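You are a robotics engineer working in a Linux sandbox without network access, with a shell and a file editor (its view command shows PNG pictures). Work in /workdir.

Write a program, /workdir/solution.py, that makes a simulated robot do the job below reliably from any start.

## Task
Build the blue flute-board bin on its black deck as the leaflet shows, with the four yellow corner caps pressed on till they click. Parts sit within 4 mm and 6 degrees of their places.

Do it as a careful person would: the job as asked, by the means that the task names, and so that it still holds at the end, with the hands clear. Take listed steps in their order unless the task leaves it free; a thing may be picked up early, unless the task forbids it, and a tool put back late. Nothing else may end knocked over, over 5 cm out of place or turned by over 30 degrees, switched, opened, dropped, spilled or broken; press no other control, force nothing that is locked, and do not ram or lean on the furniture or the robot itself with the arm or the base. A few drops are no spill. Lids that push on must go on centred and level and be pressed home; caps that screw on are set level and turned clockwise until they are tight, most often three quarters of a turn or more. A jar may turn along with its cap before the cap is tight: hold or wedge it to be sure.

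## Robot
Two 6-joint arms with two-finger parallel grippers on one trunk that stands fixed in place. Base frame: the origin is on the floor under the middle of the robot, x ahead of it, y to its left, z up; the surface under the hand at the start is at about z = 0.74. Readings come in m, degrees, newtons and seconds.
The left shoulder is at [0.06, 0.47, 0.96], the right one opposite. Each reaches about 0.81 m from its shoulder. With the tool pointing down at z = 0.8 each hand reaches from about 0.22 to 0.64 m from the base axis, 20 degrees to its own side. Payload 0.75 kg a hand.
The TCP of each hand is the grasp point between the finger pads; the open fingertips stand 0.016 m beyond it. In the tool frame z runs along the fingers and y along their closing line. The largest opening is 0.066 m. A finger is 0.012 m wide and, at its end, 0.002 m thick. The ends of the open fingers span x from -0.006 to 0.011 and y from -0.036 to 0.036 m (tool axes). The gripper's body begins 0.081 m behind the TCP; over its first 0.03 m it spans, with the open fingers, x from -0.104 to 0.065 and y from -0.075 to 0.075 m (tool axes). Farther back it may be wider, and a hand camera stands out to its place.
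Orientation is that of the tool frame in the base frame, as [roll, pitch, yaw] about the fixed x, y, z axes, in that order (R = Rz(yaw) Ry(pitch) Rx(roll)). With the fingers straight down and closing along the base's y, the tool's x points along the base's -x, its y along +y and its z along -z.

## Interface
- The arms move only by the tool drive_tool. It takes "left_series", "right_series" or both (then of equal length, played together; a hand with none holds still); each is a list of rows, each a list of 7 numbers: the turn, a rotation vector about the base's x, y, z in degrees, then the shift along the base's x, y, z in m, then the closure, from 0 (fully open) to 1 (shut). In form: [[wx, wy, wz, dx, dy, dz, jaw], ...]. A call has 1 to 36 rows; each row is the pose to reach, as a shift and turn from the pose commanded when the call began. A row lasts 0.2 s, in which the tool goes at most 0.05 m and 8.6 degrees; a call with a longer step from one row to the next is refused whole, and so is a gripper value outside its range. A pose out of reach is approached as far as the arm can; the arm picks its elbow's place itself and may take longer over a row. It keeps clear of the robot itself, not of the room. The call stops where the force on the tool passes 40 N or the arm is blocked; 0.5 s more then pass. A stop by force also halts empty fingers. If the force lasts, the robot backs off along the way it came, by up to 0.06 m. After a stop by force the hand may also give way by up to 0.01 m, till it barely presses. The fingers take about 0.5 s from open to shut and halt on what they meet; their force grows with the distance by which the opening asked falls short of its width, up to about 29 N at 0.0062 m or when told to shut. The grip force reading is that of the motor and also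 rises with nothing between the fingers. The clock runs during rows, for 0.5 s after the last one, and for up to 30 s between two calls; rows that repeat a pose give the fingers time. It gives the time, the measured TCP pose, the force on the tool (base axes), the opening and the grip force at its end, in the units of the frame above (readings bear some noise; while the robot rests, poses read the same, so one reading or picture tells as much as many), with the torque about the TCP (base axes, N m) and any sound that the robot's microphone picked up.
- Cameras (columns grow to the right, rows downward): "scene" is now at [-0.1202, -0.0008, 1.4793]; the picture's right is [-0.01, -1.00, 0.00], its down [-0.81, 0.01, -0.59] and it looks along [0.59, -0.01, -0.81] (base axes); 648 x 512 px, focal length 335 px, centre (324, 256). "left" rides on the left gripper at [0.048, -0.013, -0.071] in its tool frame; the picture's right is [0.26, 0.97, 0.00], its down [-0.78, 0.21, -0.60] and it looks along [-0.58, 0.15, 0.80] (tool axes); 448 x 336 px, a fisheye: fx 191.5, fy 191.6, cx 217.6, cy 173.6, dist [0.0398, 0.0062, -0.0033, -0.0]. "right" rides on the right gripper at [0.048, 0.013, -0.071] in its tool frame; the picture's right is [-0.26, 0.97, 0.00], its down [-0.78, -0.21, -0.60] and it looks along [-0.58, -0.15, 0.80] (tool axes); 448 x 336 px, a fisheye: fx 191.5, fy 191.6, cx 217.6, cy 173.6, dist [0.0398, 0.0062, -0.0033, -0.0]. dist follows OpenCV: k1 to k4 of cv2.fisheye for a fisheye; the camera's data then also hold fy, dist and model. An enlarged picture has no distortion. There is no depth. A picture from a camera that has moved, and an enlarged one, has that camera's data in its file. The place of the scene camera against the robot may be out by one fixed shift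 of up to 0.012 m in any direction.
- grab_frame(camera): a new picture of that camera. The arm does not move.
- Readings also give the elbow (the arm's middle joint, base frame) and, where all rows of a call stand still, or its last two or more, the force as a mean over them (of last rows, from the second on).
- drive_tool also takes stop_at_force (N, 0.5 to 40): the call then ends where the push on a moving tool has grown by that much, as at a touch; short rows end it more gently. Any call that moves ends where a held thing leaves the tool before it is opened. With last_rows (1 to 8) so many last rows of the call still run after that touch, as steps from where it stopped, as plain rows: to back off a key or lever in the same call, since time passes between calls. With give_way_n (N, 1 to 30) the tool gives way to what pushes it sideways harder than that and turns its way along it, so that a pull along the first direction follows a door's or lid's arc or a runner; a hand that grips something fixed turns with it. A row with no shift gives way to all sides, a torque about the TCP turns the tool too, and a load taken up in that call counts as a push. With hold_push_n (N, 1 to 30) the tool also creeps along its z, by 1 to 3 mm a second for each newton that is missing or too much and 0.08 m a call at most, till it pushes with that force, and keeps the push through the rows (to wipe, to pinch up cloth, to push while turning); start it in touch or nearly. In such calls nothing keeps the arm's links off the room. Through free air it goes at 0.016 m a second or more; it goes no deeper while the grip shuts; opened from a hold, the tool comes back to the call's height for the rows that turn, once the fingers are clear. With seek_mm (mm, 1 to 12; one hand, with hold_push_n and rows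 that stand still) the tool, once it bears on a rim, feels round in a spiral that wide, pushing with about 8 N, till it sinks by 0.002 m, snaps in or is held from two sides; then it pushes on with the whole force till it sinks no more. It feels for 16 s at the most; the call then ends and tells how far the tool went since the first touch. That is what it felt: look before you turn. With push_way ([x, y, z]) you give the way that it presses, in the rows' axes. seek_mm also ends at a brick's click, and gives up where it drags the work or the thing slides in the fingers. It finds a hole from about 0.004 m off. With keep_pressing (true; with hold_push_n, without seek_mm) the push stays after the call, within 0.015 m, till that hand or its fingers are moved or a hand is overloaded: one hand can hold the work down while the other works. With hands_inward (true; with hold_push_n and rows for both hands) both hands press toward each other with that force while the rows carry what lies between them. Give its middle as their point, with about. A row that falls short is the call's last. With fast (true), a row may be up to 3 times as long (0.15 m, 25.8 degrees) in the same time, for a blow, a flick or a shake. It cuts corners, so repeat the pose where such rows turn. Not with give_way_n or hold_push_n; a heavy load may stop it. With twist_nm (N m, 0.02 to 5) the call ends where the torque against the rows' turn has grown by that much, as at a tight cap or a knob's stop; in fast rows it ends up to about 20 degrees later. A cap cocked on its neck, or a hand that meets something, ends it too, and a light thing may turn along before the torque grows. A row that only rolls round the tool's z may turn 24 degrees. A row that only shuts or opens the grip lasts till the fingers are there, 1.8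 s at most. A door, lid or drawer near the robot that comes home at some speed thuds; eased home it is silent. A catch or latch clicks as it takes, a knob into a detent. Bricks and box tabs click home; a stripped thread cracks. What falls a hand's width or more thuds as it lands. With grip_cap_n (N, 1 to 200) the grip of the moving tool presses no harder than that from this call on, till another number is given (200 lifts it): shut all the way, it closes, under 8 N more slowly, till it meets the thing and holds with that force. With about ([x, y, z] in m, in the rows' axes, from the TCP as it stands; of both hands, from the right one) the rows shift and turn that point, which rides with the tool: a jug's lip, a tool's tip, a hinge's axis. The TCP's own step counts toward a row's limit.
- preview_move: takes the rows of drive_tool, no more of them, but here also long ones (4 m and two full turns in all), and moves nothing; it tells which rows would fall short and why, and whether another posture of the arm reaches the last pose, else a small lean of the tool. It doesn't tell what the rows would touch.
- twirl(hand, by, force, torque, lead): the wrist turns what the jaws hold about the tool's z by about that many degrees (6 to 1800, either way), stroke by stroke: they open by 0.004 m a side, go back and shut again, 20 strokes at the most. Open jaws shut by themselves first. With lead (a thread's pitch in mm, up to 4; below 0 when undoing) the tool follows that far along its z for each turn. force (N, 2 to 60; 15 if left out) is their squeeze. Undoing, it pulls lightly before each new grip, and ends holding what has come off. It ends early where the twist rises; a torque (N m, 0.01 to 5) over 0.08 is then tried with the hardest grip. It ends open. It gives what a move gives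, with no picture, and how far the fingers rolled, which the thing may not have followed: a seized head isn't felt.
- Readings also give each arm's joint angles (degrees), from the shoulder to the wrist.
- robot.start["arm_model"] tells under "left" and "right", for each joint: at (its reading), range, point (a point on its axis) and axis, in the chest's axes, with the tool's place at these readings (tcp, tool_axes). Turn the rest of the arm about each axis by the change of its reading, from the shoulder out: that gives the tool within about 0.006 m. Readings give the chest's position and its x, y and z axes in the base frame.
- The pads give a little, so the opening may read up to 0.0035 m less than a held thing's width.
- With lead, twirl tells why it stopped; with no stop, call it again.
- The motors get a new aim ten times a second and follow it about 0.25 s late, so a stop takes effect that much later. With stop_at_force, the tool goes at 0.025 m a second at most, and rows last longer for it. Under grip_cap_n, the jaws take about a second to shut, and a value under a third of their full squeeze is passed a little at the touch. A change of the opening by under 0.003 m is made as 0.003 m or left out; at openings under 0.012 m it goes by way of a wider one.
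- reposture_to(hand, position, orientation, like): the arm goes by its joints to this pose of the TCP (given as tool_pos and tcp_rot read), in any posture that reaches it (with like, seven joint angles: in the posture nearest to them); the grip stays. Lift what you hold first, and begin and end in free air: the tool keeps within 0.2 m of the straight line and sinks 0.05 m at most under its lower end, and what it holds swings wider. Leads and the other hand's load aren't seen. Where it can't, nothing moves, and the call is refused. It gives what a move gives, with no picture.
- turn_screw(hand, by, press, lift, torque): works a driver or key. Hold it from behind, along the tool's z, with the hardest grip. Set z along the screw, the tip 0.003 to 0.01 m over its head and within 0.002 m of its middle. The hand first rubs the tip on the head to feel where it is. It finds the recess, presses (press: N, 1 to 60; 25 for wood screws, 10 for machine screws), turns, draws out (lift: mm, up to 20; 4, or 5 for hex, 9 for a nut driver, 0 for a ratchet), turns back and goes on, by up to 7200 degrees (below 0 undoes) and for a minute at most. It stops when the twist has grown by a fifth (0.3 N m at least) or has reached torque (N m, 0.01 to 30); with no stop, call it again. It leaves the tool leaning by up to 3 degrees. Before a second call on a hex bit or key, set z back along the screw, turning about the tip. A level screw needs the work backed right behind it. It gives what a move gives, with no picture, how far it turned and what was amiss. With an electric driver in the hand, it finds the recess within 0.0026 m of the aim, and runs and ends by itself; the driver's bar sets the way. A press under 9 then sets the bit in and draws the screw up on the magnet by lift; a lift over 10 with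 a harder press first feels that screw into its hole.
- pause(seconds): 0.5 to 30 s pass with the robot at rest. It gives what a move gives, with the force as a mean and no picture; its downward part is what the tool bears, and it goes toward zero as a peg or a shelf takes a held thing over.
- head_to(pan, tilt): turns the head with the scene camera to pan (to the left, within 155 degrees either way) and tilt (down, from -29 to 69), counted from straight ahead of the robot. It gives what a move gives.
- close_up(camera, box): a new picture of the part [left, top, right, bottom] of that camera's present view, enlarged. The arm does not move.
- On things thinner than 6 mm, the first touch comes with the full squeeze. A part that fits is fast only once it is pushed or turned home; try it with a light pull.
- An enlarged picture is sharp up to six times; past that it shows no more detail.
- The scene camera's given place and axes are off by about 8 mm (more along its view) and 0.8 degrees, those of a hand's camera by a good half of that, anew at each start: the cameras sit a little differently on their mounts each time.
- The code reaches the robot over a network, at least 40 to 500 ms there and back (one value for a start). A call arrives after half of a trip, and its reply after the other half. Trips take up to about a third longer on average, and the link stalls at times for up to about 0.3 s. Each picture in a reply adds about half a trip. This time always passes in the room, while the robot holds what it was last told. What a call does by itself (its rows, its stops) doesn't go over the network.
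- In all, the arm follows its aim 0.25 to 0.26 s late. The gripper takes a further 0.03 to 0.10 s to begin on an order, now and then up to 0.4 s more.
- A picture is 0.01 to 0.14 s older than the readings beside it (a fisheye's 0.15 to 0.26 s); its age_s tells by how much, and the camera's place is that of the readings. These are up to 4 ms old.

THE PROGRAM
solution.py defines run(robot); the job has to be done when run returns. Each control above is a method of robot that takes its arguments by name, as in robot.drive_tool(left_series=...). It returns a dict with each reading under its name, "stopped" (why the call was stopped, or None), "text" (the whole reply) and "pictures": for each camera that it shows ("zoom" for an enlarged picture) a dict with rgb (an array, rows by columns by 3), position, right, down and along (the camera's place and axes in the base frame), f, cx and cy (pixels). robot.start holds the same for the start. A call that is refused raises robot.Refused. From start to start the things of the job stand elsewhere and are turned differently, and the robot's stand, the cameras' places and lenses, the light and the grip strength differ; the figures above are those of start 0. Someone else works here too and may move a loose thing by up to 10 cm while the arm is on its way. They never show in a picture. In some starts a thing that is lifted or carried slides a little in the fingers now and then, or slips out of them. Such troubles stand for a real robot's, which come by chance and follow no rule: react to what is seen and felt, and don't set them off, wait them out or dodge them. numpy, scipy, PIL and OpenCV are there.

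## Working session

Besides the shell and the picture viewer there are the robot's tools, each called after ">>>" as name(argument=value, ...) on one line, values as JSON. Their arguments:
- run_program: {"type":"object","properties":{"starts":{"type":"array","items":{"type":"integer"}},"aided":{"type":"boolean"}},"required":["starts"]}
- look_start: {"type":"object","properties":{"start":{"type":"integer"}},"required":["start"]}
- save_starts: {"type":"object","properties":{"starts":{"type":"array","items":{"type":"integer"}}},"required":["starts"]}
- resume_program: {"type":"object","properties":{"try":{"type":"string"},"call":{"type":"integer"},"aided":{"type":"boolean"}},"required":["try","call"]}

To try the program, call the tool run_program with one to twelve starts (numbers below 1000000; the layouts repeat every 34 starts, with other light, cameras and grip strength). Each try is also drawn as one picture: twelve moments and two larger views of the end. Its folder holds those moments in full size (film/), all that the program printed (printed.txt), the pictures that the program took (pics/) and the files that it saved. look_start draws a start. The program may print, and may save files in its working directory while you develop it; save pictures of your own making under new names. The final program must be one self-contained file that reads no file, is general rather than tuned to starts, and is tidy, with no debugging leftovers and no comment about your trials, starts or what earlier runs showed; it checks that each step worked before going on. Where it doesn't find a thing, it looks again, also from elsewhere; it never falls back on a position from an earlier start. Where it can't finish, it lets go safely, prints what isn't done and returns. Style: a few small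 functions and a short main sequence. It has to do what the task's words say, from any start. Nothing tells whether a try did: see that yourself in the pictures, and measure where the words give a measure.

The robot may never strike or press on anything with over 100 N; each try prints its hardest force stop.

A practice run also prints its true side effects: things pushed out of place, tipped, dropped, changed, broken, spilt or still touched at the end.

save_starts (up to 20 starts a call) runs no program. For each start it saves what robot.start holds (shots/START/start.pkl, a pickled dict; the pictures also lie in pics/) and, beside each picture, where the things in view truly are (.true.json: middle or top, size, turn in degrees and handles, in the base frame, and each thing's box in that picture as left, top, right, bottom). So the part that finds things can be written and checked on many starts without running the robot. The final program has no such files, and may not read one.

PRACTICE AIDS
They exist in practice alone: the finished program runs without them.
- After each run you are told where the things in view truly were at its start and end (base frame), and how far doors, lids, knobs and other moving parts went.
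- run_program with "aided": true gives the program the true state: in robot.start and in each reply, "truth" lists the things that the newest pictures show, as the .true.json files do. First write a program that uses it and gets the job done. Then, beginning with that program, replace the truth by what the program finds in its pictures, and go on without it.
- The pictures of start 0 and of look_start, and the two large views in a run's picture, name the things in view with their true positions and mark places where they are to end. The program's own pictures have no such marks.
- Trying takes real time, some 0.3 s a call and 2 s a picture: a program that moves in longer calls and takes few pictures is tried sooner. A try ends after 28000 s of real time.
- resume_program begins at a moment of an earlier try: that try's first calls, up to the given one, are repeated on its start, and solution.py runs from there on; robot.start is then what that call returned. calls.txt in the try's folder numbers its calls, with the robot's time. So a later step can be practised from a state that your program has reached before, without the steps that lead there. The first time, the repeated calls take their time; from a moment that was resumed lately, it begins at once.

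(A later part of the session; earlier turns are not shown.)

```bash
cd /workdir && grep -v "fit#" runs/017_start2/log.txt | sed -E 's/ grip \[[^]]*\]//; s/, /,/g' | cut -c1-170 | grep -v SURVEY | head -120; grep -E "DIFF|TROUB" runs/017_start1/log.txt | cut -c1-250
```

```text
[12 24s]   DIFFERS ['channel(621,-188,-91) e[-414.0,25.0,0.0] a1 tilt0','channel(241,-347,97) e[0.0,-5.0,0.0] a0 tilt0','cap(225,-71,-163) e[6.0,1.0,-0.0] a-0 tilt0']
[12 24s] TAKE right post (410,-370,-29) lean 10 head 61 tilt 0 cost 0.0
[36 40s] INSERT post (-100,70,-90) joints [48.0,42.0,76.0,11.0,54.0,-38.0]
[43 47s]   offset [0.7,-2.5,55.8,-0.2,-1.1,-1.4] F [1.8,3.2,4.6]
[48 51s]   offset [0.0,-0.6,27.2,-0.1,-0.2,-0.5] F [2.5,2.8,3.8]
[52 55s]   offset [-0.2,-0.8,11.9,0.1,0.2,-0.1] F [1.3,2.3,3.5]
[55 59s]   press 10 sank 0.3
[58 61s]   offset [-0.0,-0.2,0.1,-0.5,-0.1,1.2] F [-4.5,-5.1,-2.6]
[69 72s]   DIFFERS ['channel(621,-188,-91) e[-414.0,24.0,0.0] a1 tilt0','channel(241,-347,97) e[-34.0,-3.0,0.0] a-7 tilt0']
[69 72s] TAKE right post (463,-274,-29) lean 10 head -29 tilt 0 cost 0.0
[92 88s] INSERT post (-100,-70,0) joints [37.0,63.0,39.0,11.0,73.0,-48.0]
[99 97s]   offset [-6.3,1.6,51.0,-0.2,1.1,-1.4] F [5.9,3.9,4.0]
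[104 102s]   offset [-0.2,-0.1,24.1,0.2,0.2,0.0] F [2.5,1.5,3.7]
[108 105s]   offset [-0.2,0.1,11.4,0.2,0.5,-0.1] F [2.4,1.2,3.7]
[111 110s]   press 10 sank 5.3
[114 112s]   offset [-0.2,-0.0,0.1,0.3,0.3,-0.2] F [5.4,4.0,-0.7]
[125 125s]   DIFFERS ['channel(621,-188,-91) e[-414.0,24.0,0.0] a1 tilt0','channel(241,-347,97) e[-34.0,-4.0,0.0] a-7 tilt0']
[125 128s] DRAG right post (378,-76,-5) lean 10 head -5 tilt 0 cost 0.0 (457,17,85) -> (426,-4,171) 11
[145 156s]   press 5 sank 0.2
[153 167s]   DIFFERS ['channel(621,-188,-91) e[-414.0,24.0,0.0] a1 tilt0','channel(241,-347,97) e[-34.0,-4.0,0.0] a-7 tilt0']
[153 167s] TAKE right post (436,-322,-119) lean 10 head -29 tilt 0 cost 0.0
[178 188s] INSERT post (100,70,180) joints [56.0,40.0,82.0,8.0,50.0,-21.0]
[185 197s]   offset [2.7,-5.0,53.6,0.1,-1.2,-2.0] F [2.0,2.3,4.0]
[190 203s]   offset [-0.4,-1.1,25.9,-0.2,0.2,0.2] F [0.9,0.9,4.5]
[195 208s]   offset [-1.2,0.1,27.2,-0.0,0.0,0.0] F [1.6,2.9,4.4]
[200 214s]   offset [0.8,-1.1,26.0,-0.2,0.0,-0.4] F [0.6,-0.2,3.4]
[205 219s]   offset [-1.3,0.3,28.1,0.2,-0.1,0.2] F [1.9,2.4,5.3]
[210 225s]   offset [0.3,-0.5,26.7,-0.2,0.1,-0.2] F [2.0,2.7,4.1]
[214 230s]   offset [-0.1,-0.2,14.8,-0.1,0.1,0.4] F [2.4,2.8,5.5]
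[217 236s]   press 10 sank 2.2
[220 239s]   offset [0.1,-0.3,1.1,-0.2,-0.1,0.3] F [-1.6,-3.5,-1.3]
[231 254s]   DIFFERS ['channel(621,-188,-91) e[-414.0,24.0,0.0] a1 tilt0','channel(241,-347,97) e[-34.0,-4.0,0.0] a-7 tilt0']
[231 254s] TAKE right post (490,-226,-119) lean 20 head 61 tilt 0 cost 0.7
[255 273s] INSERT post (100,-70,90) joints [60.0,62.0,42.0,10.0,59.0,-17.0]
[262 281s]   offset [4.8,-0.3,50.3,-0.3,-0.4,-2.5] F [2.3,7.1,3.5]
[267 288s]   offset [-0.2,1.0,24.0,0.1,-0.1,-0.7] F [0.5,0.2,3.1]
[272 295s]   offset [0.3,0.4,26.5,-0.1,-0.2,-0.1] F [3.0,5.5,4.6]
[276 300s]   offset [0.1,0.1,14.0,-0.2,-0.9,0.1] F [6.4,11.6,6.9]
[279 307s]   press 10 sank 6.3
[282 309s]   offset [0.4,0.3,-0.0,0.1,-1.0,-0.9] F [-2.5,-5.8,-2.9]
[292 321s]   DIFFERS ['channel(621,-188,-91) e[-414.0,24.0,0.0] a1 tilt0','channel(241,-347,97) e[-34.0,-4.0,0.0] a-7 tilt0']
[292 321s] TAKE left long wall (492,308,-58) lean 10 head -58 tilt 0 cost 0.0
[315 341s] INSERT long wall (0,-70,180) joints [-51.0,51.0,60.0,13.0,60.0,-39.0]
[321 348s]   offset [-5.8,5.1,122.8,-0.5,0.5,-2.7] F [-7.8,8.4,-1.5]
[326 353s]   offset [-1.7,0.6,93.7,0.3,-0.1,0.4] F [1.3,-0.9,3.6]
[331 358s]   offset [-0.2,-0.7,93.6,-0.3,0.5,-0.1] F [2.7,-3.3,5.1]
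[335 363s]   offset [-0.4,0.5,78.9,0.3,0.3,0.4] F [0.7,-1.0,3.4]
[338 374s]   press 10 sank 3.9
[341 376s]   offset [-1.8,-0.1,0.2,-0.0,0.2,0.4] F [8.3,-10.0,0.8]
[351 387s]   DIFFERS ['channel(621,-188,-91) e[-414.0,24.0,0.0] a1 tilt0','channel(241,-347,97) e[-34.0,-4.0,0.0] a-7 tilt0']
[351 387s] TAKE left long wall (534,334,-57) lean 30 head -58 tilt 0 cost 2.3
[375 404s] INSERT long wall (0,70,180) joints [-67.0,61.0,48.0,35.0,56.0,-66.0]
[382 411s]   offset [-7.9,18.2,113.5,0.7,1.5,-2.3] F [-0.2,1.1,-6.6]
[387 416s]   offset [-0.0,-0.7,96.2,-0.3,-0.4,-0.0] F [10.3,-24.8,1.7]
[391 420s]   offset [-0.1,-0.0,82.4,-0.3,-0.1,0.1] F [-1.1,2.0,3.3]
[394 430s]   press 10 sank 6.3
[397 432s]   offset [-2.2,0.3,-0.3,0.0,0.6,0.6] F [5.3,-13.4,1.8]
[407 441s]   DIFFERS ['channel(621,-188,-91) e[-414.0,24.0,0.0] a1 tilt0','channel(241,-347,97) e[-34.0,-4.0,0.0] a-7 tilt0']
[407 441s] TAKE left short wall (449,280,-58) lean 10 head -58 tilt 0 cost 0.0
[430 458s] INSERT short wall (100,0,90) joints [-59.0,47.0,68.0,-2.0,59.0,50.0]
[436 465s]   offset [-6.0,-2.8,127.3,-0.8,-0.9,-2.5] F [-8.0,15.0,-4.4]
[441 470s]   offset [-0.5,0.3,93.8,-0.0,-0.2,0.4] F [1.6,-2.3,5.0]
[445 475s]   offset [-0.9,0.5,78.8,0.1,0.3,0.2] F [-0.1,1.1,4.5]
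[448 489s]   press 10 sank 3.0
[451 492s]   offset [-0.1,-0.0,-0.2,-0.5,0.0,0.5] F [0.9,-1.5,-1.1]
[461 503s]   DIFFERS ['channel(621,-188,-91) e[-414.0,23.0,0.0] a1 tilt0','channel(241,-347,97) e[-33.0,-5.0,0.0] a-7 tilt0']
[461 505s] DRAG right long wall (414,-70,-12) lean 10 head -12 tilt 0 cost 0.0 (429,-1,168) -> (390,32,-153) 6
[481 535s]   press 5 sank 0.4
[488 543s]   DIFFERS ['channel(621,-188,-91) e[-414.0,23.0,0.0] a1 tilt0','channel(241,-347,97) e[-34.0,-5.0,0.0] a-7 tilt0']
[488 543s] TAKE left short wall (409,254,-58) lean 10 head -57 tilt 0 cost 0.0
[511 561s] INSERT short wall (-100,0,90) joints [-44.0,56.0,51.0,1.0,63.0,27.0]
[517 566s]   offset [-2.6,1.9,124.5,-0.9,-0.7,-3.7] F [-15.7,15.5,-6.3]
[522 571s]   offset [-0.4,-1.1,91.3,-0.1,0.1,0.5] F [2.8,-2.6,4.4]
[527 576s]   offset [-1.2,-0.3,93.6,-0.3,0.4,0.1] F [-5.1,4.3,2.0]
[532 581s]   offset [0.4,0.2,93.6,-0.1,-0.2,0.4] F [-3.5,3.2,1.2]
[536 585s]   offset [0.9,0.0,80.0,-0.0,-0.2,0.3] F [3.6,-3.4,5.4]
[539 597s]   press 10 sank 3.7
[542 599s]   offset [-0.7,0.0,0.9,0.0,-0.0,0.4] F [-4.2,2.4,-0.8]
[552 609s]   DIFFERS ['channel(621,-188,-91) e[-414.0,24.0,0.0] a1 tilt0','channel(241,-347,97) e[-34.0,-5.0,0.0] a-7 tilt0']
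[552 609s] TAKE left short wall (366,227,-58) lean 10 head -58 tilt 0 cost 0.2
[575 626s] INSERT short wall (0,0,90) joints [-54.0,51.0,65.0,3.0,54.0,16.0]
[582 632s]   offset [-7.2,-0.2,123.4,-1.3,-0.1,-2.8] F [2.3,-2.4,5.6]
[587 638s]   offset [0.6,0.5,92.1,-0.2,0.1,0.4] F [1.8,-0.5,5.0]
[592 643s]   offset [0.7,0.3,92.5,-0.2,-0.1,-0.0] F [1.8,-3.1,4.4]
[596 647s]   offset [-0.2,-0.0,79.3,-0.3,-0.0,0.7] F [2.9,-3.0,3.7]
[599 656s]   press 10 sank 0.8
[602 658s] TROUBLE the deck is not where it was
[608 670s]   DIFFERS ['deck(388,32,-156) e[12.0,-29.0,-0.0] a-31 tilt0','post(268,54,-66) e[40.0,30.0,0.0] a-31 tilt0','post(450,136,-156) e[57.0,-75.0,0.0] a-31 tilt0','
[608 670s] INSERT short wall (0,0,-90) joints [-56.0,66.0,35.0,4.0,77.0,46.0]
[614 679s] TROUBLE the deck is not where it was
[621 688s]   DIFFERS ['deck(388,32,-156) e[10.0,-29.0,0.0] a-29 tilt0','post(268,54,-66) e[36.0,26.0,0.0] a-29 tilt0','post(450,136,-156) e[53.0,-72.0,0.0] a-29 tilt0','p
[621 688s] INSERT short wall (0,0,-90) joints [-57.0,65.0,37.0,4.0,78.0,42.0]
[627 697s] TROUBLE the deck is not where it was
[634 707s]   DIFFERS ['deck(388,32,-156) e[10.0,-32.0,0.0] a-28 tilt0','post(268,54,-66) e[36.0,23.0,0.0] a-28 tilt0','post(450,136,-156) e[53.0,-73.0,0.0] a-28 tilt0','p
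[634 707s] INSERT short wall (0,0,-90) joints [-57.0,68.0,35.0,2.0,77.0,42.0]
[640 715s] TROUBLE the deck is not where it was
[12 21s]   DIFFERS ['post(437,-184,-107) e[-0.0, 0.0, 1.0] a89 tilt0', 'post(406,-289,-107) e[-0.0, -1.0, 1.0] a90 tilt0', 'channel(301,-326,86) e[213.0, -281.0, 0.0] a-86 tilt0', 'channel(437,-442,-162) e[77.0, -165.0, 0.0] a-18 tilt0', 'cap(209,-13
[68 72s]   DIFFERS ['post(437,-184,-107) e[-0.0, 0.0, 1.0] a91 tilt0', 'channel(301,-326,86) e[214.0, -281.0, 0.0] a-86 tilt0', 'channel(437,-442,-162) e[78.0, -165.0, 0.0] a-18 tilt0', 'cap(209,-139,-96) e[104.0, -26.0, -0.0] a0 tilt0']
[132 141s]   DIFFERS ['post(304,121,-127) e[0.0, -0.0, 0.0] a90 tilt0', 'channel(301,-326,86) e[214.0, -281.0, 0.0] a-86 tilt0', 'channel(437,-442,-162) e[78.0, -165.0, 0.0] a-18 tilt0', 'cap(209,-139,-96) e[104.0, -26.0, -0.0] a0 tilt0']
[163 194s]   DIFFERS ['post(472,86,84) e[-0.0, 0.0, 1.0] a90 tilt0', 'channel(301,-326,86) e[215.0, -281.0, 0.0] a-86 tilt0', 'channel(437,-442,-162) e[79.0, -165.0, 0.0] a-18 tilt0']
[224 267s]   DIFFERS ['post(470,85,84) e[-1.0, -1.0, 1.0] a91 tilt0', 'channel(301,-326,86) e[216.0, -281.0, 0.0] a-86 tilt0', 'channel(437,-442,-162) e[80.0, -165.0, 0.0] a-18 tilt0', 'cap(209,-139,-96) e[104.0, -26.0, -0.0] a0 tilt0']
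[286 334s]   DIFFERS ['post(469,85,84) e[-0.0, -1.0, 2.0] a91 tilt0', 'channel(301,-326,86) e[216.0, -281.0, 0.0] a-86 tilt0', 'channel(437,-442,-162) e[80.0, -165.0, 0.0] a-18 tilt0']
[347 398s]   DIFFERS ['post(470,85,85) e[-1.0, -0.0, 2.0] a90 tilt0', 'channel(301,-326,86) e[216.0, -281.0, 0.0] a-86 tilt0', 'channel(437,-442,-162) e[80.0, -165.0, 0.0] a-18 tilt0']
[414 467s]   DIFFERS ['post(470,85,85) e[-1.0, -0.0, 3.0] a90 tilt0', 'channel(301,-326,86) e[216.0, -281.0, 0.0] a-86 tilt0', 'channel(437,-442,-162) e[80.0, -165.0, 0.0] a-18 tilt0']
[470 533s]   DIFFERS ['post(470,85,85) e[-1.0, -0.0, 3.0] a90 tilt0', 'channel(301,-326,86) e[216.0, -281.0, 0.0] a-86 tilt0', 'channel(437,-442,-162) e[80.0, -165.0, 0.0] a-18 tilt0']
[506 570s] TROUBLE the short wall is not where it was
[512 582s]   DIFFERS ['post(470,85,85) e[-1.0, -0.0, 2.0] a89 tilt0', 'channel(301,-326,86) e[216.0, -281.0, 0.0] a-86 tilt0', 'channel(437,-442,-162) e[80.0, -165.0, 0.0] a-18 tilt0', 'short wall(268,589,-23) e[21.0, -18.0, 15.0] a3 tilt28']
[588 673s] TROUBLE the short wall does not enter its seat
[594 684s]   DIFFERS ['post(470,86,85) e[-1.0, -0.0, 1.0] a90 tilt0', 'channel(301,-326,86) e[215.0, -281.0, 0.0] a-86 tilt0', 'channel(437,-442,-162) e[79.0, -165.0, 0.0] a-18 tilt0', 'short wall(257,589,-24) e[16.0, -14.0, 3.0] a4 tilt53']
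[674 780s] TROUBLE the short wall does not enter its seat
[681 795s]   DIFFERS ['post(470,85,85) e[-1.0, 1.0, 1.0] a90 tilt0', 'channel(301,-326,86) e[215.0, -281.0, 0.0] a-86 tilt0', 'channel(437,-442,-162) e[79.0, -165.0, 0.0] a-18 tilt0', 'short wall(250,593,-24) e[15.0, -16.0, -2.0] a4 tilt77']
[773 935s] TROUBLE the short wall does not enter its seat
```

```bash
cd /workdir; wc -l src/*.py; cat build.sh; cat src/a_geometry.py src/b_vision.py
```

```text
  204 src/a_geometry.py
  195 src/b_vision.py
  207 src/c_arms.py
   59 src/d_parts.py
   36 src/e_maps.py
  135 src/f_survey.py
  173 src/g_planning.py
  168 src/h_handling.py
   62 src/i_main.py
 1239 total
cat src/*.py > sol.py
"""Builds the flute-board bin. Lengths are in millimetres and angles in degrees throughout."""
import itertools
from collections import namedtuple

import cv2
import numpy as np
from scipy.ndimage import maximum_filter1d
from scipy.sparse import csr_matrix
from scipy.sparse.csgraph import dijkstra
from scipy.spatial import ConvexHull, cKDTree
from scipy.spatial.transform import Rotation

inv, norm = np.linalg.inv, np.linalg.norm
TABLE = 740.0


class Trouble(Exception):
    """A step has not worked."""


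# ---------------------------------------------------------------- poses

def stack(*values):
    return np.stack(np.broadcast_arrays(*values), -1).astype(float)


def pose(place=(0, 0, 0), turn=(0, 0, 0)):
    """A 4x4 pose from a place and a rotation vector, or an array of them from arrays."""
    place, turn = np.broadcast_arrays(place, np.radians(turn))
    T = np.zeros((*place.shape[:-1], 4, 4))
    T[..., :3, :3] = Rotation.from_rotvec(turn.reshape(-1, 3).copy()).as_matrix().reshape(*turn.shape, 3)
    T[..., :3, 3], T[..., 3, 3] = place, 1
    return T


def shift(x=0.0, y=0.0, z=0.0):
    return pose(stack(x, y, z))


def spin(x=0.0, y=0.0, z=0.0):
    return pose(turn=stack(x, y, z))


def apply(T, points):
    return np.asarray(points, float) @ T[:3, :3].T + T[:3, 3]


def unit(vectors):
    return vectors / (norm(vectors, axis=-1, keepdims=True) + 1e-12)


def turn_between(A, B):
    """The rotation vector, in the base's axes, that takes pose A to pose B."""
    return Rotation.from_matrix(B[:3, :3] @ A[:3, :3].T).as_rotvec(degrees=True)


def heading(vector):
    return np.degrees(np.arctan2(vector[..., 1], vector[..., 0]))


def arccos(value):
    return np.degrees(np.arccos(np.clip(value, -1, 1)))


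def placed(T, place):
    """The pose T, moved to another place."""
    T = T.copy()
    T[..., :3, 3] = place
    return T


def raised(T, height):
    return shift(z=max(0, height - T[2, 3])) @ T


def on_table(x, y, yaw):
    return pose(stack(x, y, TABLE), stack(0, 0, yaw))


# ---------------------------------------------------------------- shapes

def box(x, y, z):
    return np.array(list(itertools.product(x, y, z)), float)


def lathe(profile, sides=20):
    angles = np.arange(sides) * 2 * np.pi / sides
    return np.array([[r * np.cos(a), r * np.sin(a), z] for r, z in profile for a in angles])


class Shape:
    """A union of convex pieces. Those in `pieces` have their edges sampled; `bulk` only hides things."""

    def __init__(self, pieces, bulk=(), step=1.5):
        hulls = [ConvexHull(p) for p in [*pieces, *bulk]]
        self.planes = [np.unique(h.equations.round(6), axis=0) for h in hulls]
        self.pieces = [h.points for h in hulls]
        self.corners = np.vstack(self.pieces)
        self.middle = (self.corners.min(0) + self.corners.max(0)) / 2
        self.radius = norm(self.corners - self.middle, axis=1).max()
        rows = np.array([[*row, k] for k in range(len(pieces)) for row in self.edge_samples(hulls[k], step)])
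        rows = rows.reshape(-1, 14)
        for k, planes in enumerate(self.planes):
            for a, b in ((6, 9), (9, 6)):
                beside = rows[:, :3] + 0.2 * rows[:, a:a + 3] - 0.1 * rows[:, b:b + 3]
                rows = rows[((beside @ planes[:, :3].T + planes[:, 3]).max(1) > 0) | (rows[:, 13] == k)]
        self.points, self.tangents, self.face1, self.face2 = (rows[:, k:k + 3] for k in (0, 3, 6, 9))
        self.spacing = rows[:, 12]

    @staticmethod
    def edge_samples(hull, step):
        normals = hull.equations[:, :3]
        for i, j in np.ndindex(hull.neighbors.shape):
            other = hull.neighbors[i, j]
            if other > i and normals[i] @ normals[other] < 0.9999:
                a, b = hull.points[np.delete(hull.simplices[i], j)]
                count = max(1, round(norm(b - a) / step))
                for t in (np.arange(count) + 0.5) / count:
                    yield [*(a + (b - a) * t), *unit(b - a), *normals[i], *normals[other], norm(b - a) / count]

    def hides(self, eye, points):
        """Which of the points the shape hides from the eye."""
        rays = points - eye
        length = norm(rays, axis=1)
        along = np.clip(rays @ (self.middle - eye) / length ** 2, 0, 1)
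        near = np.flatnonzero(norm(eye + rays * along[:, None] - self.middle, axis=1) < self.radius)
        hidden = np.zeros(len(points), bool)
        for planes in self.planes if len(near) else ():
            slope = planes[:, :3] @ rays[near].T + 1e-9
            cut = -(planes[:, :3] @ eye + planes[:, 3] + 0.05)[:, None] / slope
            enter, leave = np.where(slope < 0, cut, 0).max(0), np.where(slope > 0, cut, 1).min(0)
            hidden[near] |= enter < np.minimum(leave, 1 - 0.3 / length[near])
        return hidden

    def skin(self, step):
        """Points spread over the faces."""
        points = box(*(np.linspace(a, b, int((b - a) / step) + 2) for a, b in zip(self.corners.min(0), self.corners.max(0))))
        depth = np.min([(points @ planes[:, :3].T + planes[:, 3]).max(1) for planes in self.planes], 0)
        return np.vstack([self.corners, points[(depth < 0.3 * step) & (depth > -0.7 * step)]])


def deck_shape():
    pieces = [box((-114.5, 114.5), (-84.5, 84.5), (0, 5.3))]
    for s in (1, -1):
        pieces += [box((-89.9, 89.9), (66.15 * s, 73.85 * s), (0, 27.5)),
                   box((96.15 * s, 103.85 * s), (-59.9, 59.9), (0, 27.5))]
    for sx, sy, s in itertools.product((1, -1), repeat=3):
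        rim = ((-14.5, 14.5), (10.1 * s, 14.5 * s))
        pieces += [box(*sides, (0, 28)) + [100 * sx, 70 * sy, 0] for sides in (rim, rim[::-1])]
    clips = [box((3.6 * sx, 5.2 * sx), (39.4 * sy, 66.2 * sy), (0, 26)) for sx in (1, -1) for sy in (1, -1)]
    return Shape(pieces + clips)


def post_shape():
    """The grooves face +x and +y."""
    shaft = (22, 112)
    return Shape([box((-10, 4.7), (-10, 4.7), shaft), box((-10, 10), (-10, -2.35), shaft),
                  box((-10, -2.35), (-10, 10), shaft), box((2.35, 10), (2.35, 10), shaft),
                  box((-9.75, 9.75), (-9.75, 9.75), (0, 22)), lathe([(3.9, 112), (3.9, 118), (2.8, 121)])], step=1)


def wall_shape(length, height):
    end = length / 2
    return Shape([np.vstack([box((-end, end), (-2, 2), (3, height)), box((3 - end, end - 3), (-2, 2), (0,))])])


def rack_shape():
    ribs = [box((-60, 60), (y + 3 * s, y + 12 * s), (0, 23)) for y in range(-100, 101, 50) for s in (1, -1)]
    return Shape([box((-60, 60), (-117, 117), (0, 8))], ribs)


def finger_shape(side):
    tip = np.vstack([box((-2.4, 7.4), (0.1, 1.8), (16.2,)), box((-19.1, 16.6), (4.75, 22.3), (-30,))])
    root = np.vstack([box((-19.5, 18), (4.5, 23), (-29,)), box((-27, 29), (4, 28), (-40, -54))])
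    slide = box((-27, 22), (4, 28), (-54, -70))
    return Shape([tip * [1, side, 1]], [root * [1, side, 1], slide * [1, side, 1]], step=1)


FINGERS = [finger_shape(1), finger_shape(-1)]
GRIPPER = Shape([], [box((-40, 28), (-78, 78), (-97, -68)), box((-45, 30), (-30, 30), (-215, -97)),
                     box((-128, -45), (-25, 25), (-136, -90))])
HAND_CAMERA = Shape([], [box((-12, 12), (-12, 12), (-22, 0))])
PLATFORM = Shape([], [box((-300, 160), (-620, 620), (810, 850))])
LINK = Shape([], [box((-38, 38), (-38, 38), (-25, 325))])


class Body:
    """Something with a pose, which may ride on another body."""

    def __init__(self, name, shape=None, colour=None, local=None, parent=None):
        self.name, self.shape, self.colour, self.parent = name, shape, colour, parent
        self.local = np.eye(4) if local is None else local

    @property
    def T(self):
        return self.parent.T @ self.local if self.parent else self.local

    def ride_on(self, parent):
        self.local = inv(parent.T) @ self.T if parent else self.T
        self.parent = parent

    def rides_on(self, other):
        return self is other or (self.parent is not None and self.parent.rides_on(other))



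# ---------------------------------------------------------------- fitting shapes to pictures

ALIKE = ('black', 'grey', 'finger'), ('blue',), ('yellow',), ('brown',)
TABLE_COLOUR = np.array([180.0, 148.0, 104.0])


def ramp(value, zero, one):
    return np.clip((value - zero) / (one - zero), 0, 1)


def colour_masks(rgb):
    """How much each pixel of a picture, balanced on the table's colour, looks like each colour, from 0 to 1."""
    red, green, blue = cv2.split(cv2.GaussianBlur(rgb.astype(np.float32), (0, 0), 1) + 6)
    warmth, redness = np.log(red / blue), np.log(red / green)
    neutral, wood = ramp(warmth, 0.4, 0.25) * ramp(warmth, -0.5, -0.3), ramp(warmth, 0.35, 0.47) * ramp(warmth, 1.15, 0.95)
    dark_wood = ramp(redness, 0.21, 0.27) * ramp(green, 110, 90)
    return {'black': neutral * ramp(green, 130, 100), 'grey': neutral * ramp(green, 45, 65),
            'blue': ramp(warmth, -0.2, -0.5), 'yellow': ramp(warmth, 0.95, 1.3), 'finger': ramp(cv2.max(red, blue), 76, 51),
            'brown': wood * dark_wood, 'table': wood * (1 - dark_wood) * ramp(green, 55, 75) * ramp(redness, 0.34, 0.28)}


class Camera(Body):
    def __init__(self, name, first, parent=None):
        axes = np.array([first['right'], first['down'], first['along']]).T
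        super().__init__(name, local=pose(first['position'] * 1000, Rotation.from_matrix(axes).as_rotvec(degrees=True)))
        self.ride_on(parent)
        self.first = Picture(self, first)
        pixels = self.first.project(box(range(300, 640, 10), range(-500, 500, 10), (TABLE,)))
        colours = sample(self.first.rgb, pixels[None, self.first.shows(pixels)])[0].astype(float) + 6
        warm = colours[colours[:, 0] > 1.25 * colours[:, 2]]
        self.gains = TABLE_COLOUR / np.median(warm if len(warm) > 50 else [TABLE_COLOUR], axis=0)


class Picture:
    def __init__(self, camera, data):
        self.camera, self.rgb, self.dist = camera, data['rgb'], data.get('dist')
        self.focal = np.array([data['f'], data.get('fy', data['f'])])
        self.centre = np.array([data['cx'], data['cy']]) - 0.5
        self.size = np.array(self.rgb.shape[1::-1])
        self.tones = cv2.GaussianBlur(10 * np.sqrt(self.rgb.astype(np.float32) + 4), (0, 0), 0.7)
        self.masks = {}

    def project(self, points):
        q = apply(inv(self.camera.T), points)
        if self.dist is None:
            return q[..., :2] / np.maximum(q[..., 2:], 1) * self.focal + self.centre
        angle = np.arctan2(norm(q[..., :2], axis=-1, keepdims=True), q[..., 2:])
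        return unit(q[..., :2]) * angle * np.polyval([*self.dist[::-1], 1], angle ** 2) * self.focal + self.centre

    def shows(self, pixels):
        inside = ((pixels > 4) & (pixels < self.size - 5)).all(-1)
        return inside if self.dist is None else inside & (norm(pixels - self.centre, axis=-1) < 0.47 * self.size[0])

    def mask(self, colour):
        self.masks = self.masks or colour_masks(self.rgb * self.camera.gains)
        return self.masks[colour]


def sample(image, pixels, how=cv2.INTER_LINEAR):
    pixels = pixels.astype(np.float32)
    return cv2.remap(image, pixels[..., 0], pixels[..., 1], how, borderMode=cv2.BORDER_REPLICATE)


def hidden_by(bodies, eye, points):
    hidden = np.zeros(len(points), bool)
    for body in bodies:
        back = inv(body.T)
        hidden[~hidden] = body.shape.hides(apply(back, eye), apply(back, points[~hidden]))
    return hidden


class Edges:
    """The edge samples of some bodies that a picture should show; with `outline`, only those against another colour."""

    def __init__(self, picture, bodies, solids, outline=False):
        self.picture, self.bodies = picture, bodies
        eye = picture.camera.T[:3, 3]
        rows = [self.facing(body, eye, outline) for body in bodies]
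        owner = np.concatenate([np.full(len(r), k) for k, r in enumerate(rows)])
        points, tangents, outward = np.concatenate(rows).transpose(1, 0, 2)
        keep = ~hidden_by(solids, eye, points)
        for alike in ALIKE if outline else ():
            mine = keep & np.array([body.colour in alike for body in bodies])[owner]
            behind = eye + 4 * (points[mine] + 2 * outward[mine] - eye)
            keep[mine] = ~hidden_by([s for s in solids if s.colour in alike], eye, behind)
        self.owner, self.points, self.pixels = owner[keep], points[keep], picture.project(points[keep])
        self.along = unit(self.drift(tangents[keep]))
        self.normals = self.along[:, ::-1] * [1, -1]
        scale = (self.drift(outward[keep]) * self.normals).sum(1)
        self.normals, self.scale = self.normals * np.sign(scale)[:, None], abs(scale)

    def facing(self, body, eye, outline):
        """Places, directions and outward normals of the samples on the body's near side, some pixels apart."""
        shape, T = body.shape, body.T
        sight = apply(inv(T), eye) - shape.points
        front1, front2 = (sight * shape.face1).sum(1) > 0, (sight * shape.face2).sum(1) > 0
        crease = front1 & ((shape.face1 * shape.face2).sum(1) < 0.9) & (not outline)
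        pixels = self.picture.project(apply(T, shape.points))
        spacing = norm(self.picture.project(apply(T, shape.points + shape.tangents)) - pixels, axis=1) * shape.spacing
        sparse = np.arange(len(pixels)) * 0.618034 % 1 < spacing / 5
        outward = unit(np.cross(sight, shape.tangents))
        outward *= np.sign((outward * (shape.face1 + shape.face2)).sum(1))[:, None]
        rows = np.stack([apply(T, shape.points), shape.tangents @ T[:3, :3].T, outward @ T[:3, :3].T], 1)
        return rows[((front1 ^ front2) | crease) & sparse & self.picture.shows(pixels)]

    def drift(self, directions):
        """Pixels moved for each millimetre."""
        return (self.picture.project(self.points + 0.01 * directions) - self.pixels) * 100

    def across(self, offsets):
        return self.pixels[:, None] + self.normals[:, None] * offsets[..., None]

    def colouring(self, spots):
        values = np.zeros(spots.shape[:2])
        for k in np.unique(self.owner):
            values[self.owner == k] = sample(self.picture.mask(self.bodies[k].colour), spots[self.owner == k])
        return values

    def colour_ends(self, reach):
        """Pixel offsets, up to `reach` millimetres away, at which each body's colour ends, and how clearly."""
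        offsets = np.clip(reach * self.scale / 24, 0.5, 4)[:, None] * np.arange(-28, 29)
        total = np.cumsum(self.colouring(self.across(offsets)), 1)
        drop = (2 * total[:, 4:-4] - total[:, :-8] - total[:, 8:]) / 4
        found, strength = peaks(drop, (offsets[:, 4:-4] + offsets[:, 5:-3]) / 2)
        return found, ramp(strength, 0.2, 0.6)

    def contrasts(self, reach):
        """Pixel offsets, up to `reach` millimetres away, at which the picture has an edge, and how clearly."""
        count = int(np.clip(2 * reach * np.median(self.scale), 8, 70))
        offsets = np.arange(-count, count + 1) * np.full((len(self.pixels), 1), 0.5)
        spots = self.across(offsets)
        profile = sum(sample(self.picture.tones, spots + k * self.along[:, None], cv2.INTER_CUBIC) for k in (-2, 0, 2)) / 3
        found, strength = peaks(norm(profile[:, 2:] - profile[:, :-2], axis=2), offsets[:, 1:-1])
        return found, ramp(strength, 1.5, 6) * (0.5 + 0.5 * self.colouring(self.across(found - 2)))

    def slopes(self, free):
        """How the samples move across their edges with the six pose numbers of each free body."""
        slope = np.stack([(self.drift(axis) * self.normals).sum(1) for axis in np.eye(3)], 1)
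        columns = []
        for body in free:
            T = body.T
            sign = np.array([b.rides_on(body) for b in self.bodies], float) - self.picture.camera.rides_on(body)
            push = slope * sign[self.owner, None]
            columns += [push @ T[:3, :3], np.radians(np.cross(self.points - T[:3, 3], push)) @ T[:3, :3]]
        return np.hstack(columns)


def peaks(values, offsets):
    """The offsets and heights of the four best peaks in each row."""
    crest = values * (values >= maximum_filter1d(values, 7))
    best = np.argsort(-crest[:, 1:-1] * (1.3 - abs(np.linspace(-1, 1, values.shape[1] - 2))))[:, :4] + 1
    before, top, after = (np.take_along_axis(values, best + k, 1) for k in (-1, 0, 1))
    fraction = np.clip((before - after) / np.minimum(before - 2 * top + after, -1e-6) / 2, -0.5, 0.5)
    return offsets[:, :1] + (best + fraction) * np.diff(offsets[:, :2]), np.take_along_axis(crest, best, 1)


def best_match(slopes, found, strength, blurs, now, starts):
    """Robust least squares from several starts, in units of the doubts; the best result and each sample's match."""
    x = starts
    for blur in blurs:
        misses = found - ((x - now) @ slopes.T)[..., None]
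        match = strength / (1 + (misses / blur[:, None]) ** 2) ** 2
        pick = match.argmax(2)[..., None]
        miss, match = (np.take_along_axis(a, pick, 2)[..., 0] for a in (misses, match))
        best = (match.sum(1) / 4 - (x ** 2).sum(1) / 2).argmax()
        weighted = slopes.T * (match / blur ** 2 / 4)[:, None]
        x = x + np.linalg.solve(weighted @ slopes + np.eye(len(now)), weighted @ miss[..., None] - x[..., None])[..., 0]
    return x[best], (abs(miss[best]) < 0.8) & (match[best] > 0.08)


def fit(pictures, bodies, free, solids, reach=0):
    """Moves the free bodies till the edges of `bodies` lie on those in the pictures.

    `free` gives each one's doubt as six numbers (three shifts, three turns, in its own axes). With a `reach`,
    colours that far off are sought first. Returns for each body the share of its edges that are matched.
    """
    first, doubts = [body.local for body in free], np.concatenate(list(free.values())).astype(float)
    x, hits, owner, random = np.zeros(len(doubts)), np.zeros(0), np.zeros(0), np.random.default_rng(0)
    by_colour = [(True, reach * part, 12) for part in (1, 0.6, 0.3) if reach]
    for outline, span, count in by_colour + [(False, 5, 24), (False, 2.5, 12), (False, 0, 1)]:
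        views = [edges for edges in (Edges(p, bodies, solids, outline) for p in pictures) if len(edges.owner)]
        if not views:
            continue
        columns = [(e.slopes(free) * doubts, e.scale, e.owner, *(e.colour_ends(span) if outline else e.contrasts(span)))
                   for e in views]
        slopes, scale, owner, found, strength = (np.concatenate(column) for column in zip(*columns))
        blurs = [np.hypot(span * part * scale, 2 if outline else 0.8) for part in (0.5, 0.35, 0.2, 0.12, 0.06, 0, 0)]
        shaken = np.repeat(random.random((count, len(free))) < 1.2 / len(free), 6, 1) * (np.arange(count) > 0)[:, None]
        starts = x + shaken * random.normal(0, 0.5, shaken.shape)
        x, hits = best_match(slopes, found, strength, blurs[:5] if outline else blurs, x, starts)
        for body, local, change in zip(free, first, (x * doubts).reshape(-1, 6)):
            body.local = local @ pose(change[:3], change[3:])
    return {body: hits[owner == k].sum() / ((owner == k).sum() + 10) for k, body in enumerate(bodies)}
```

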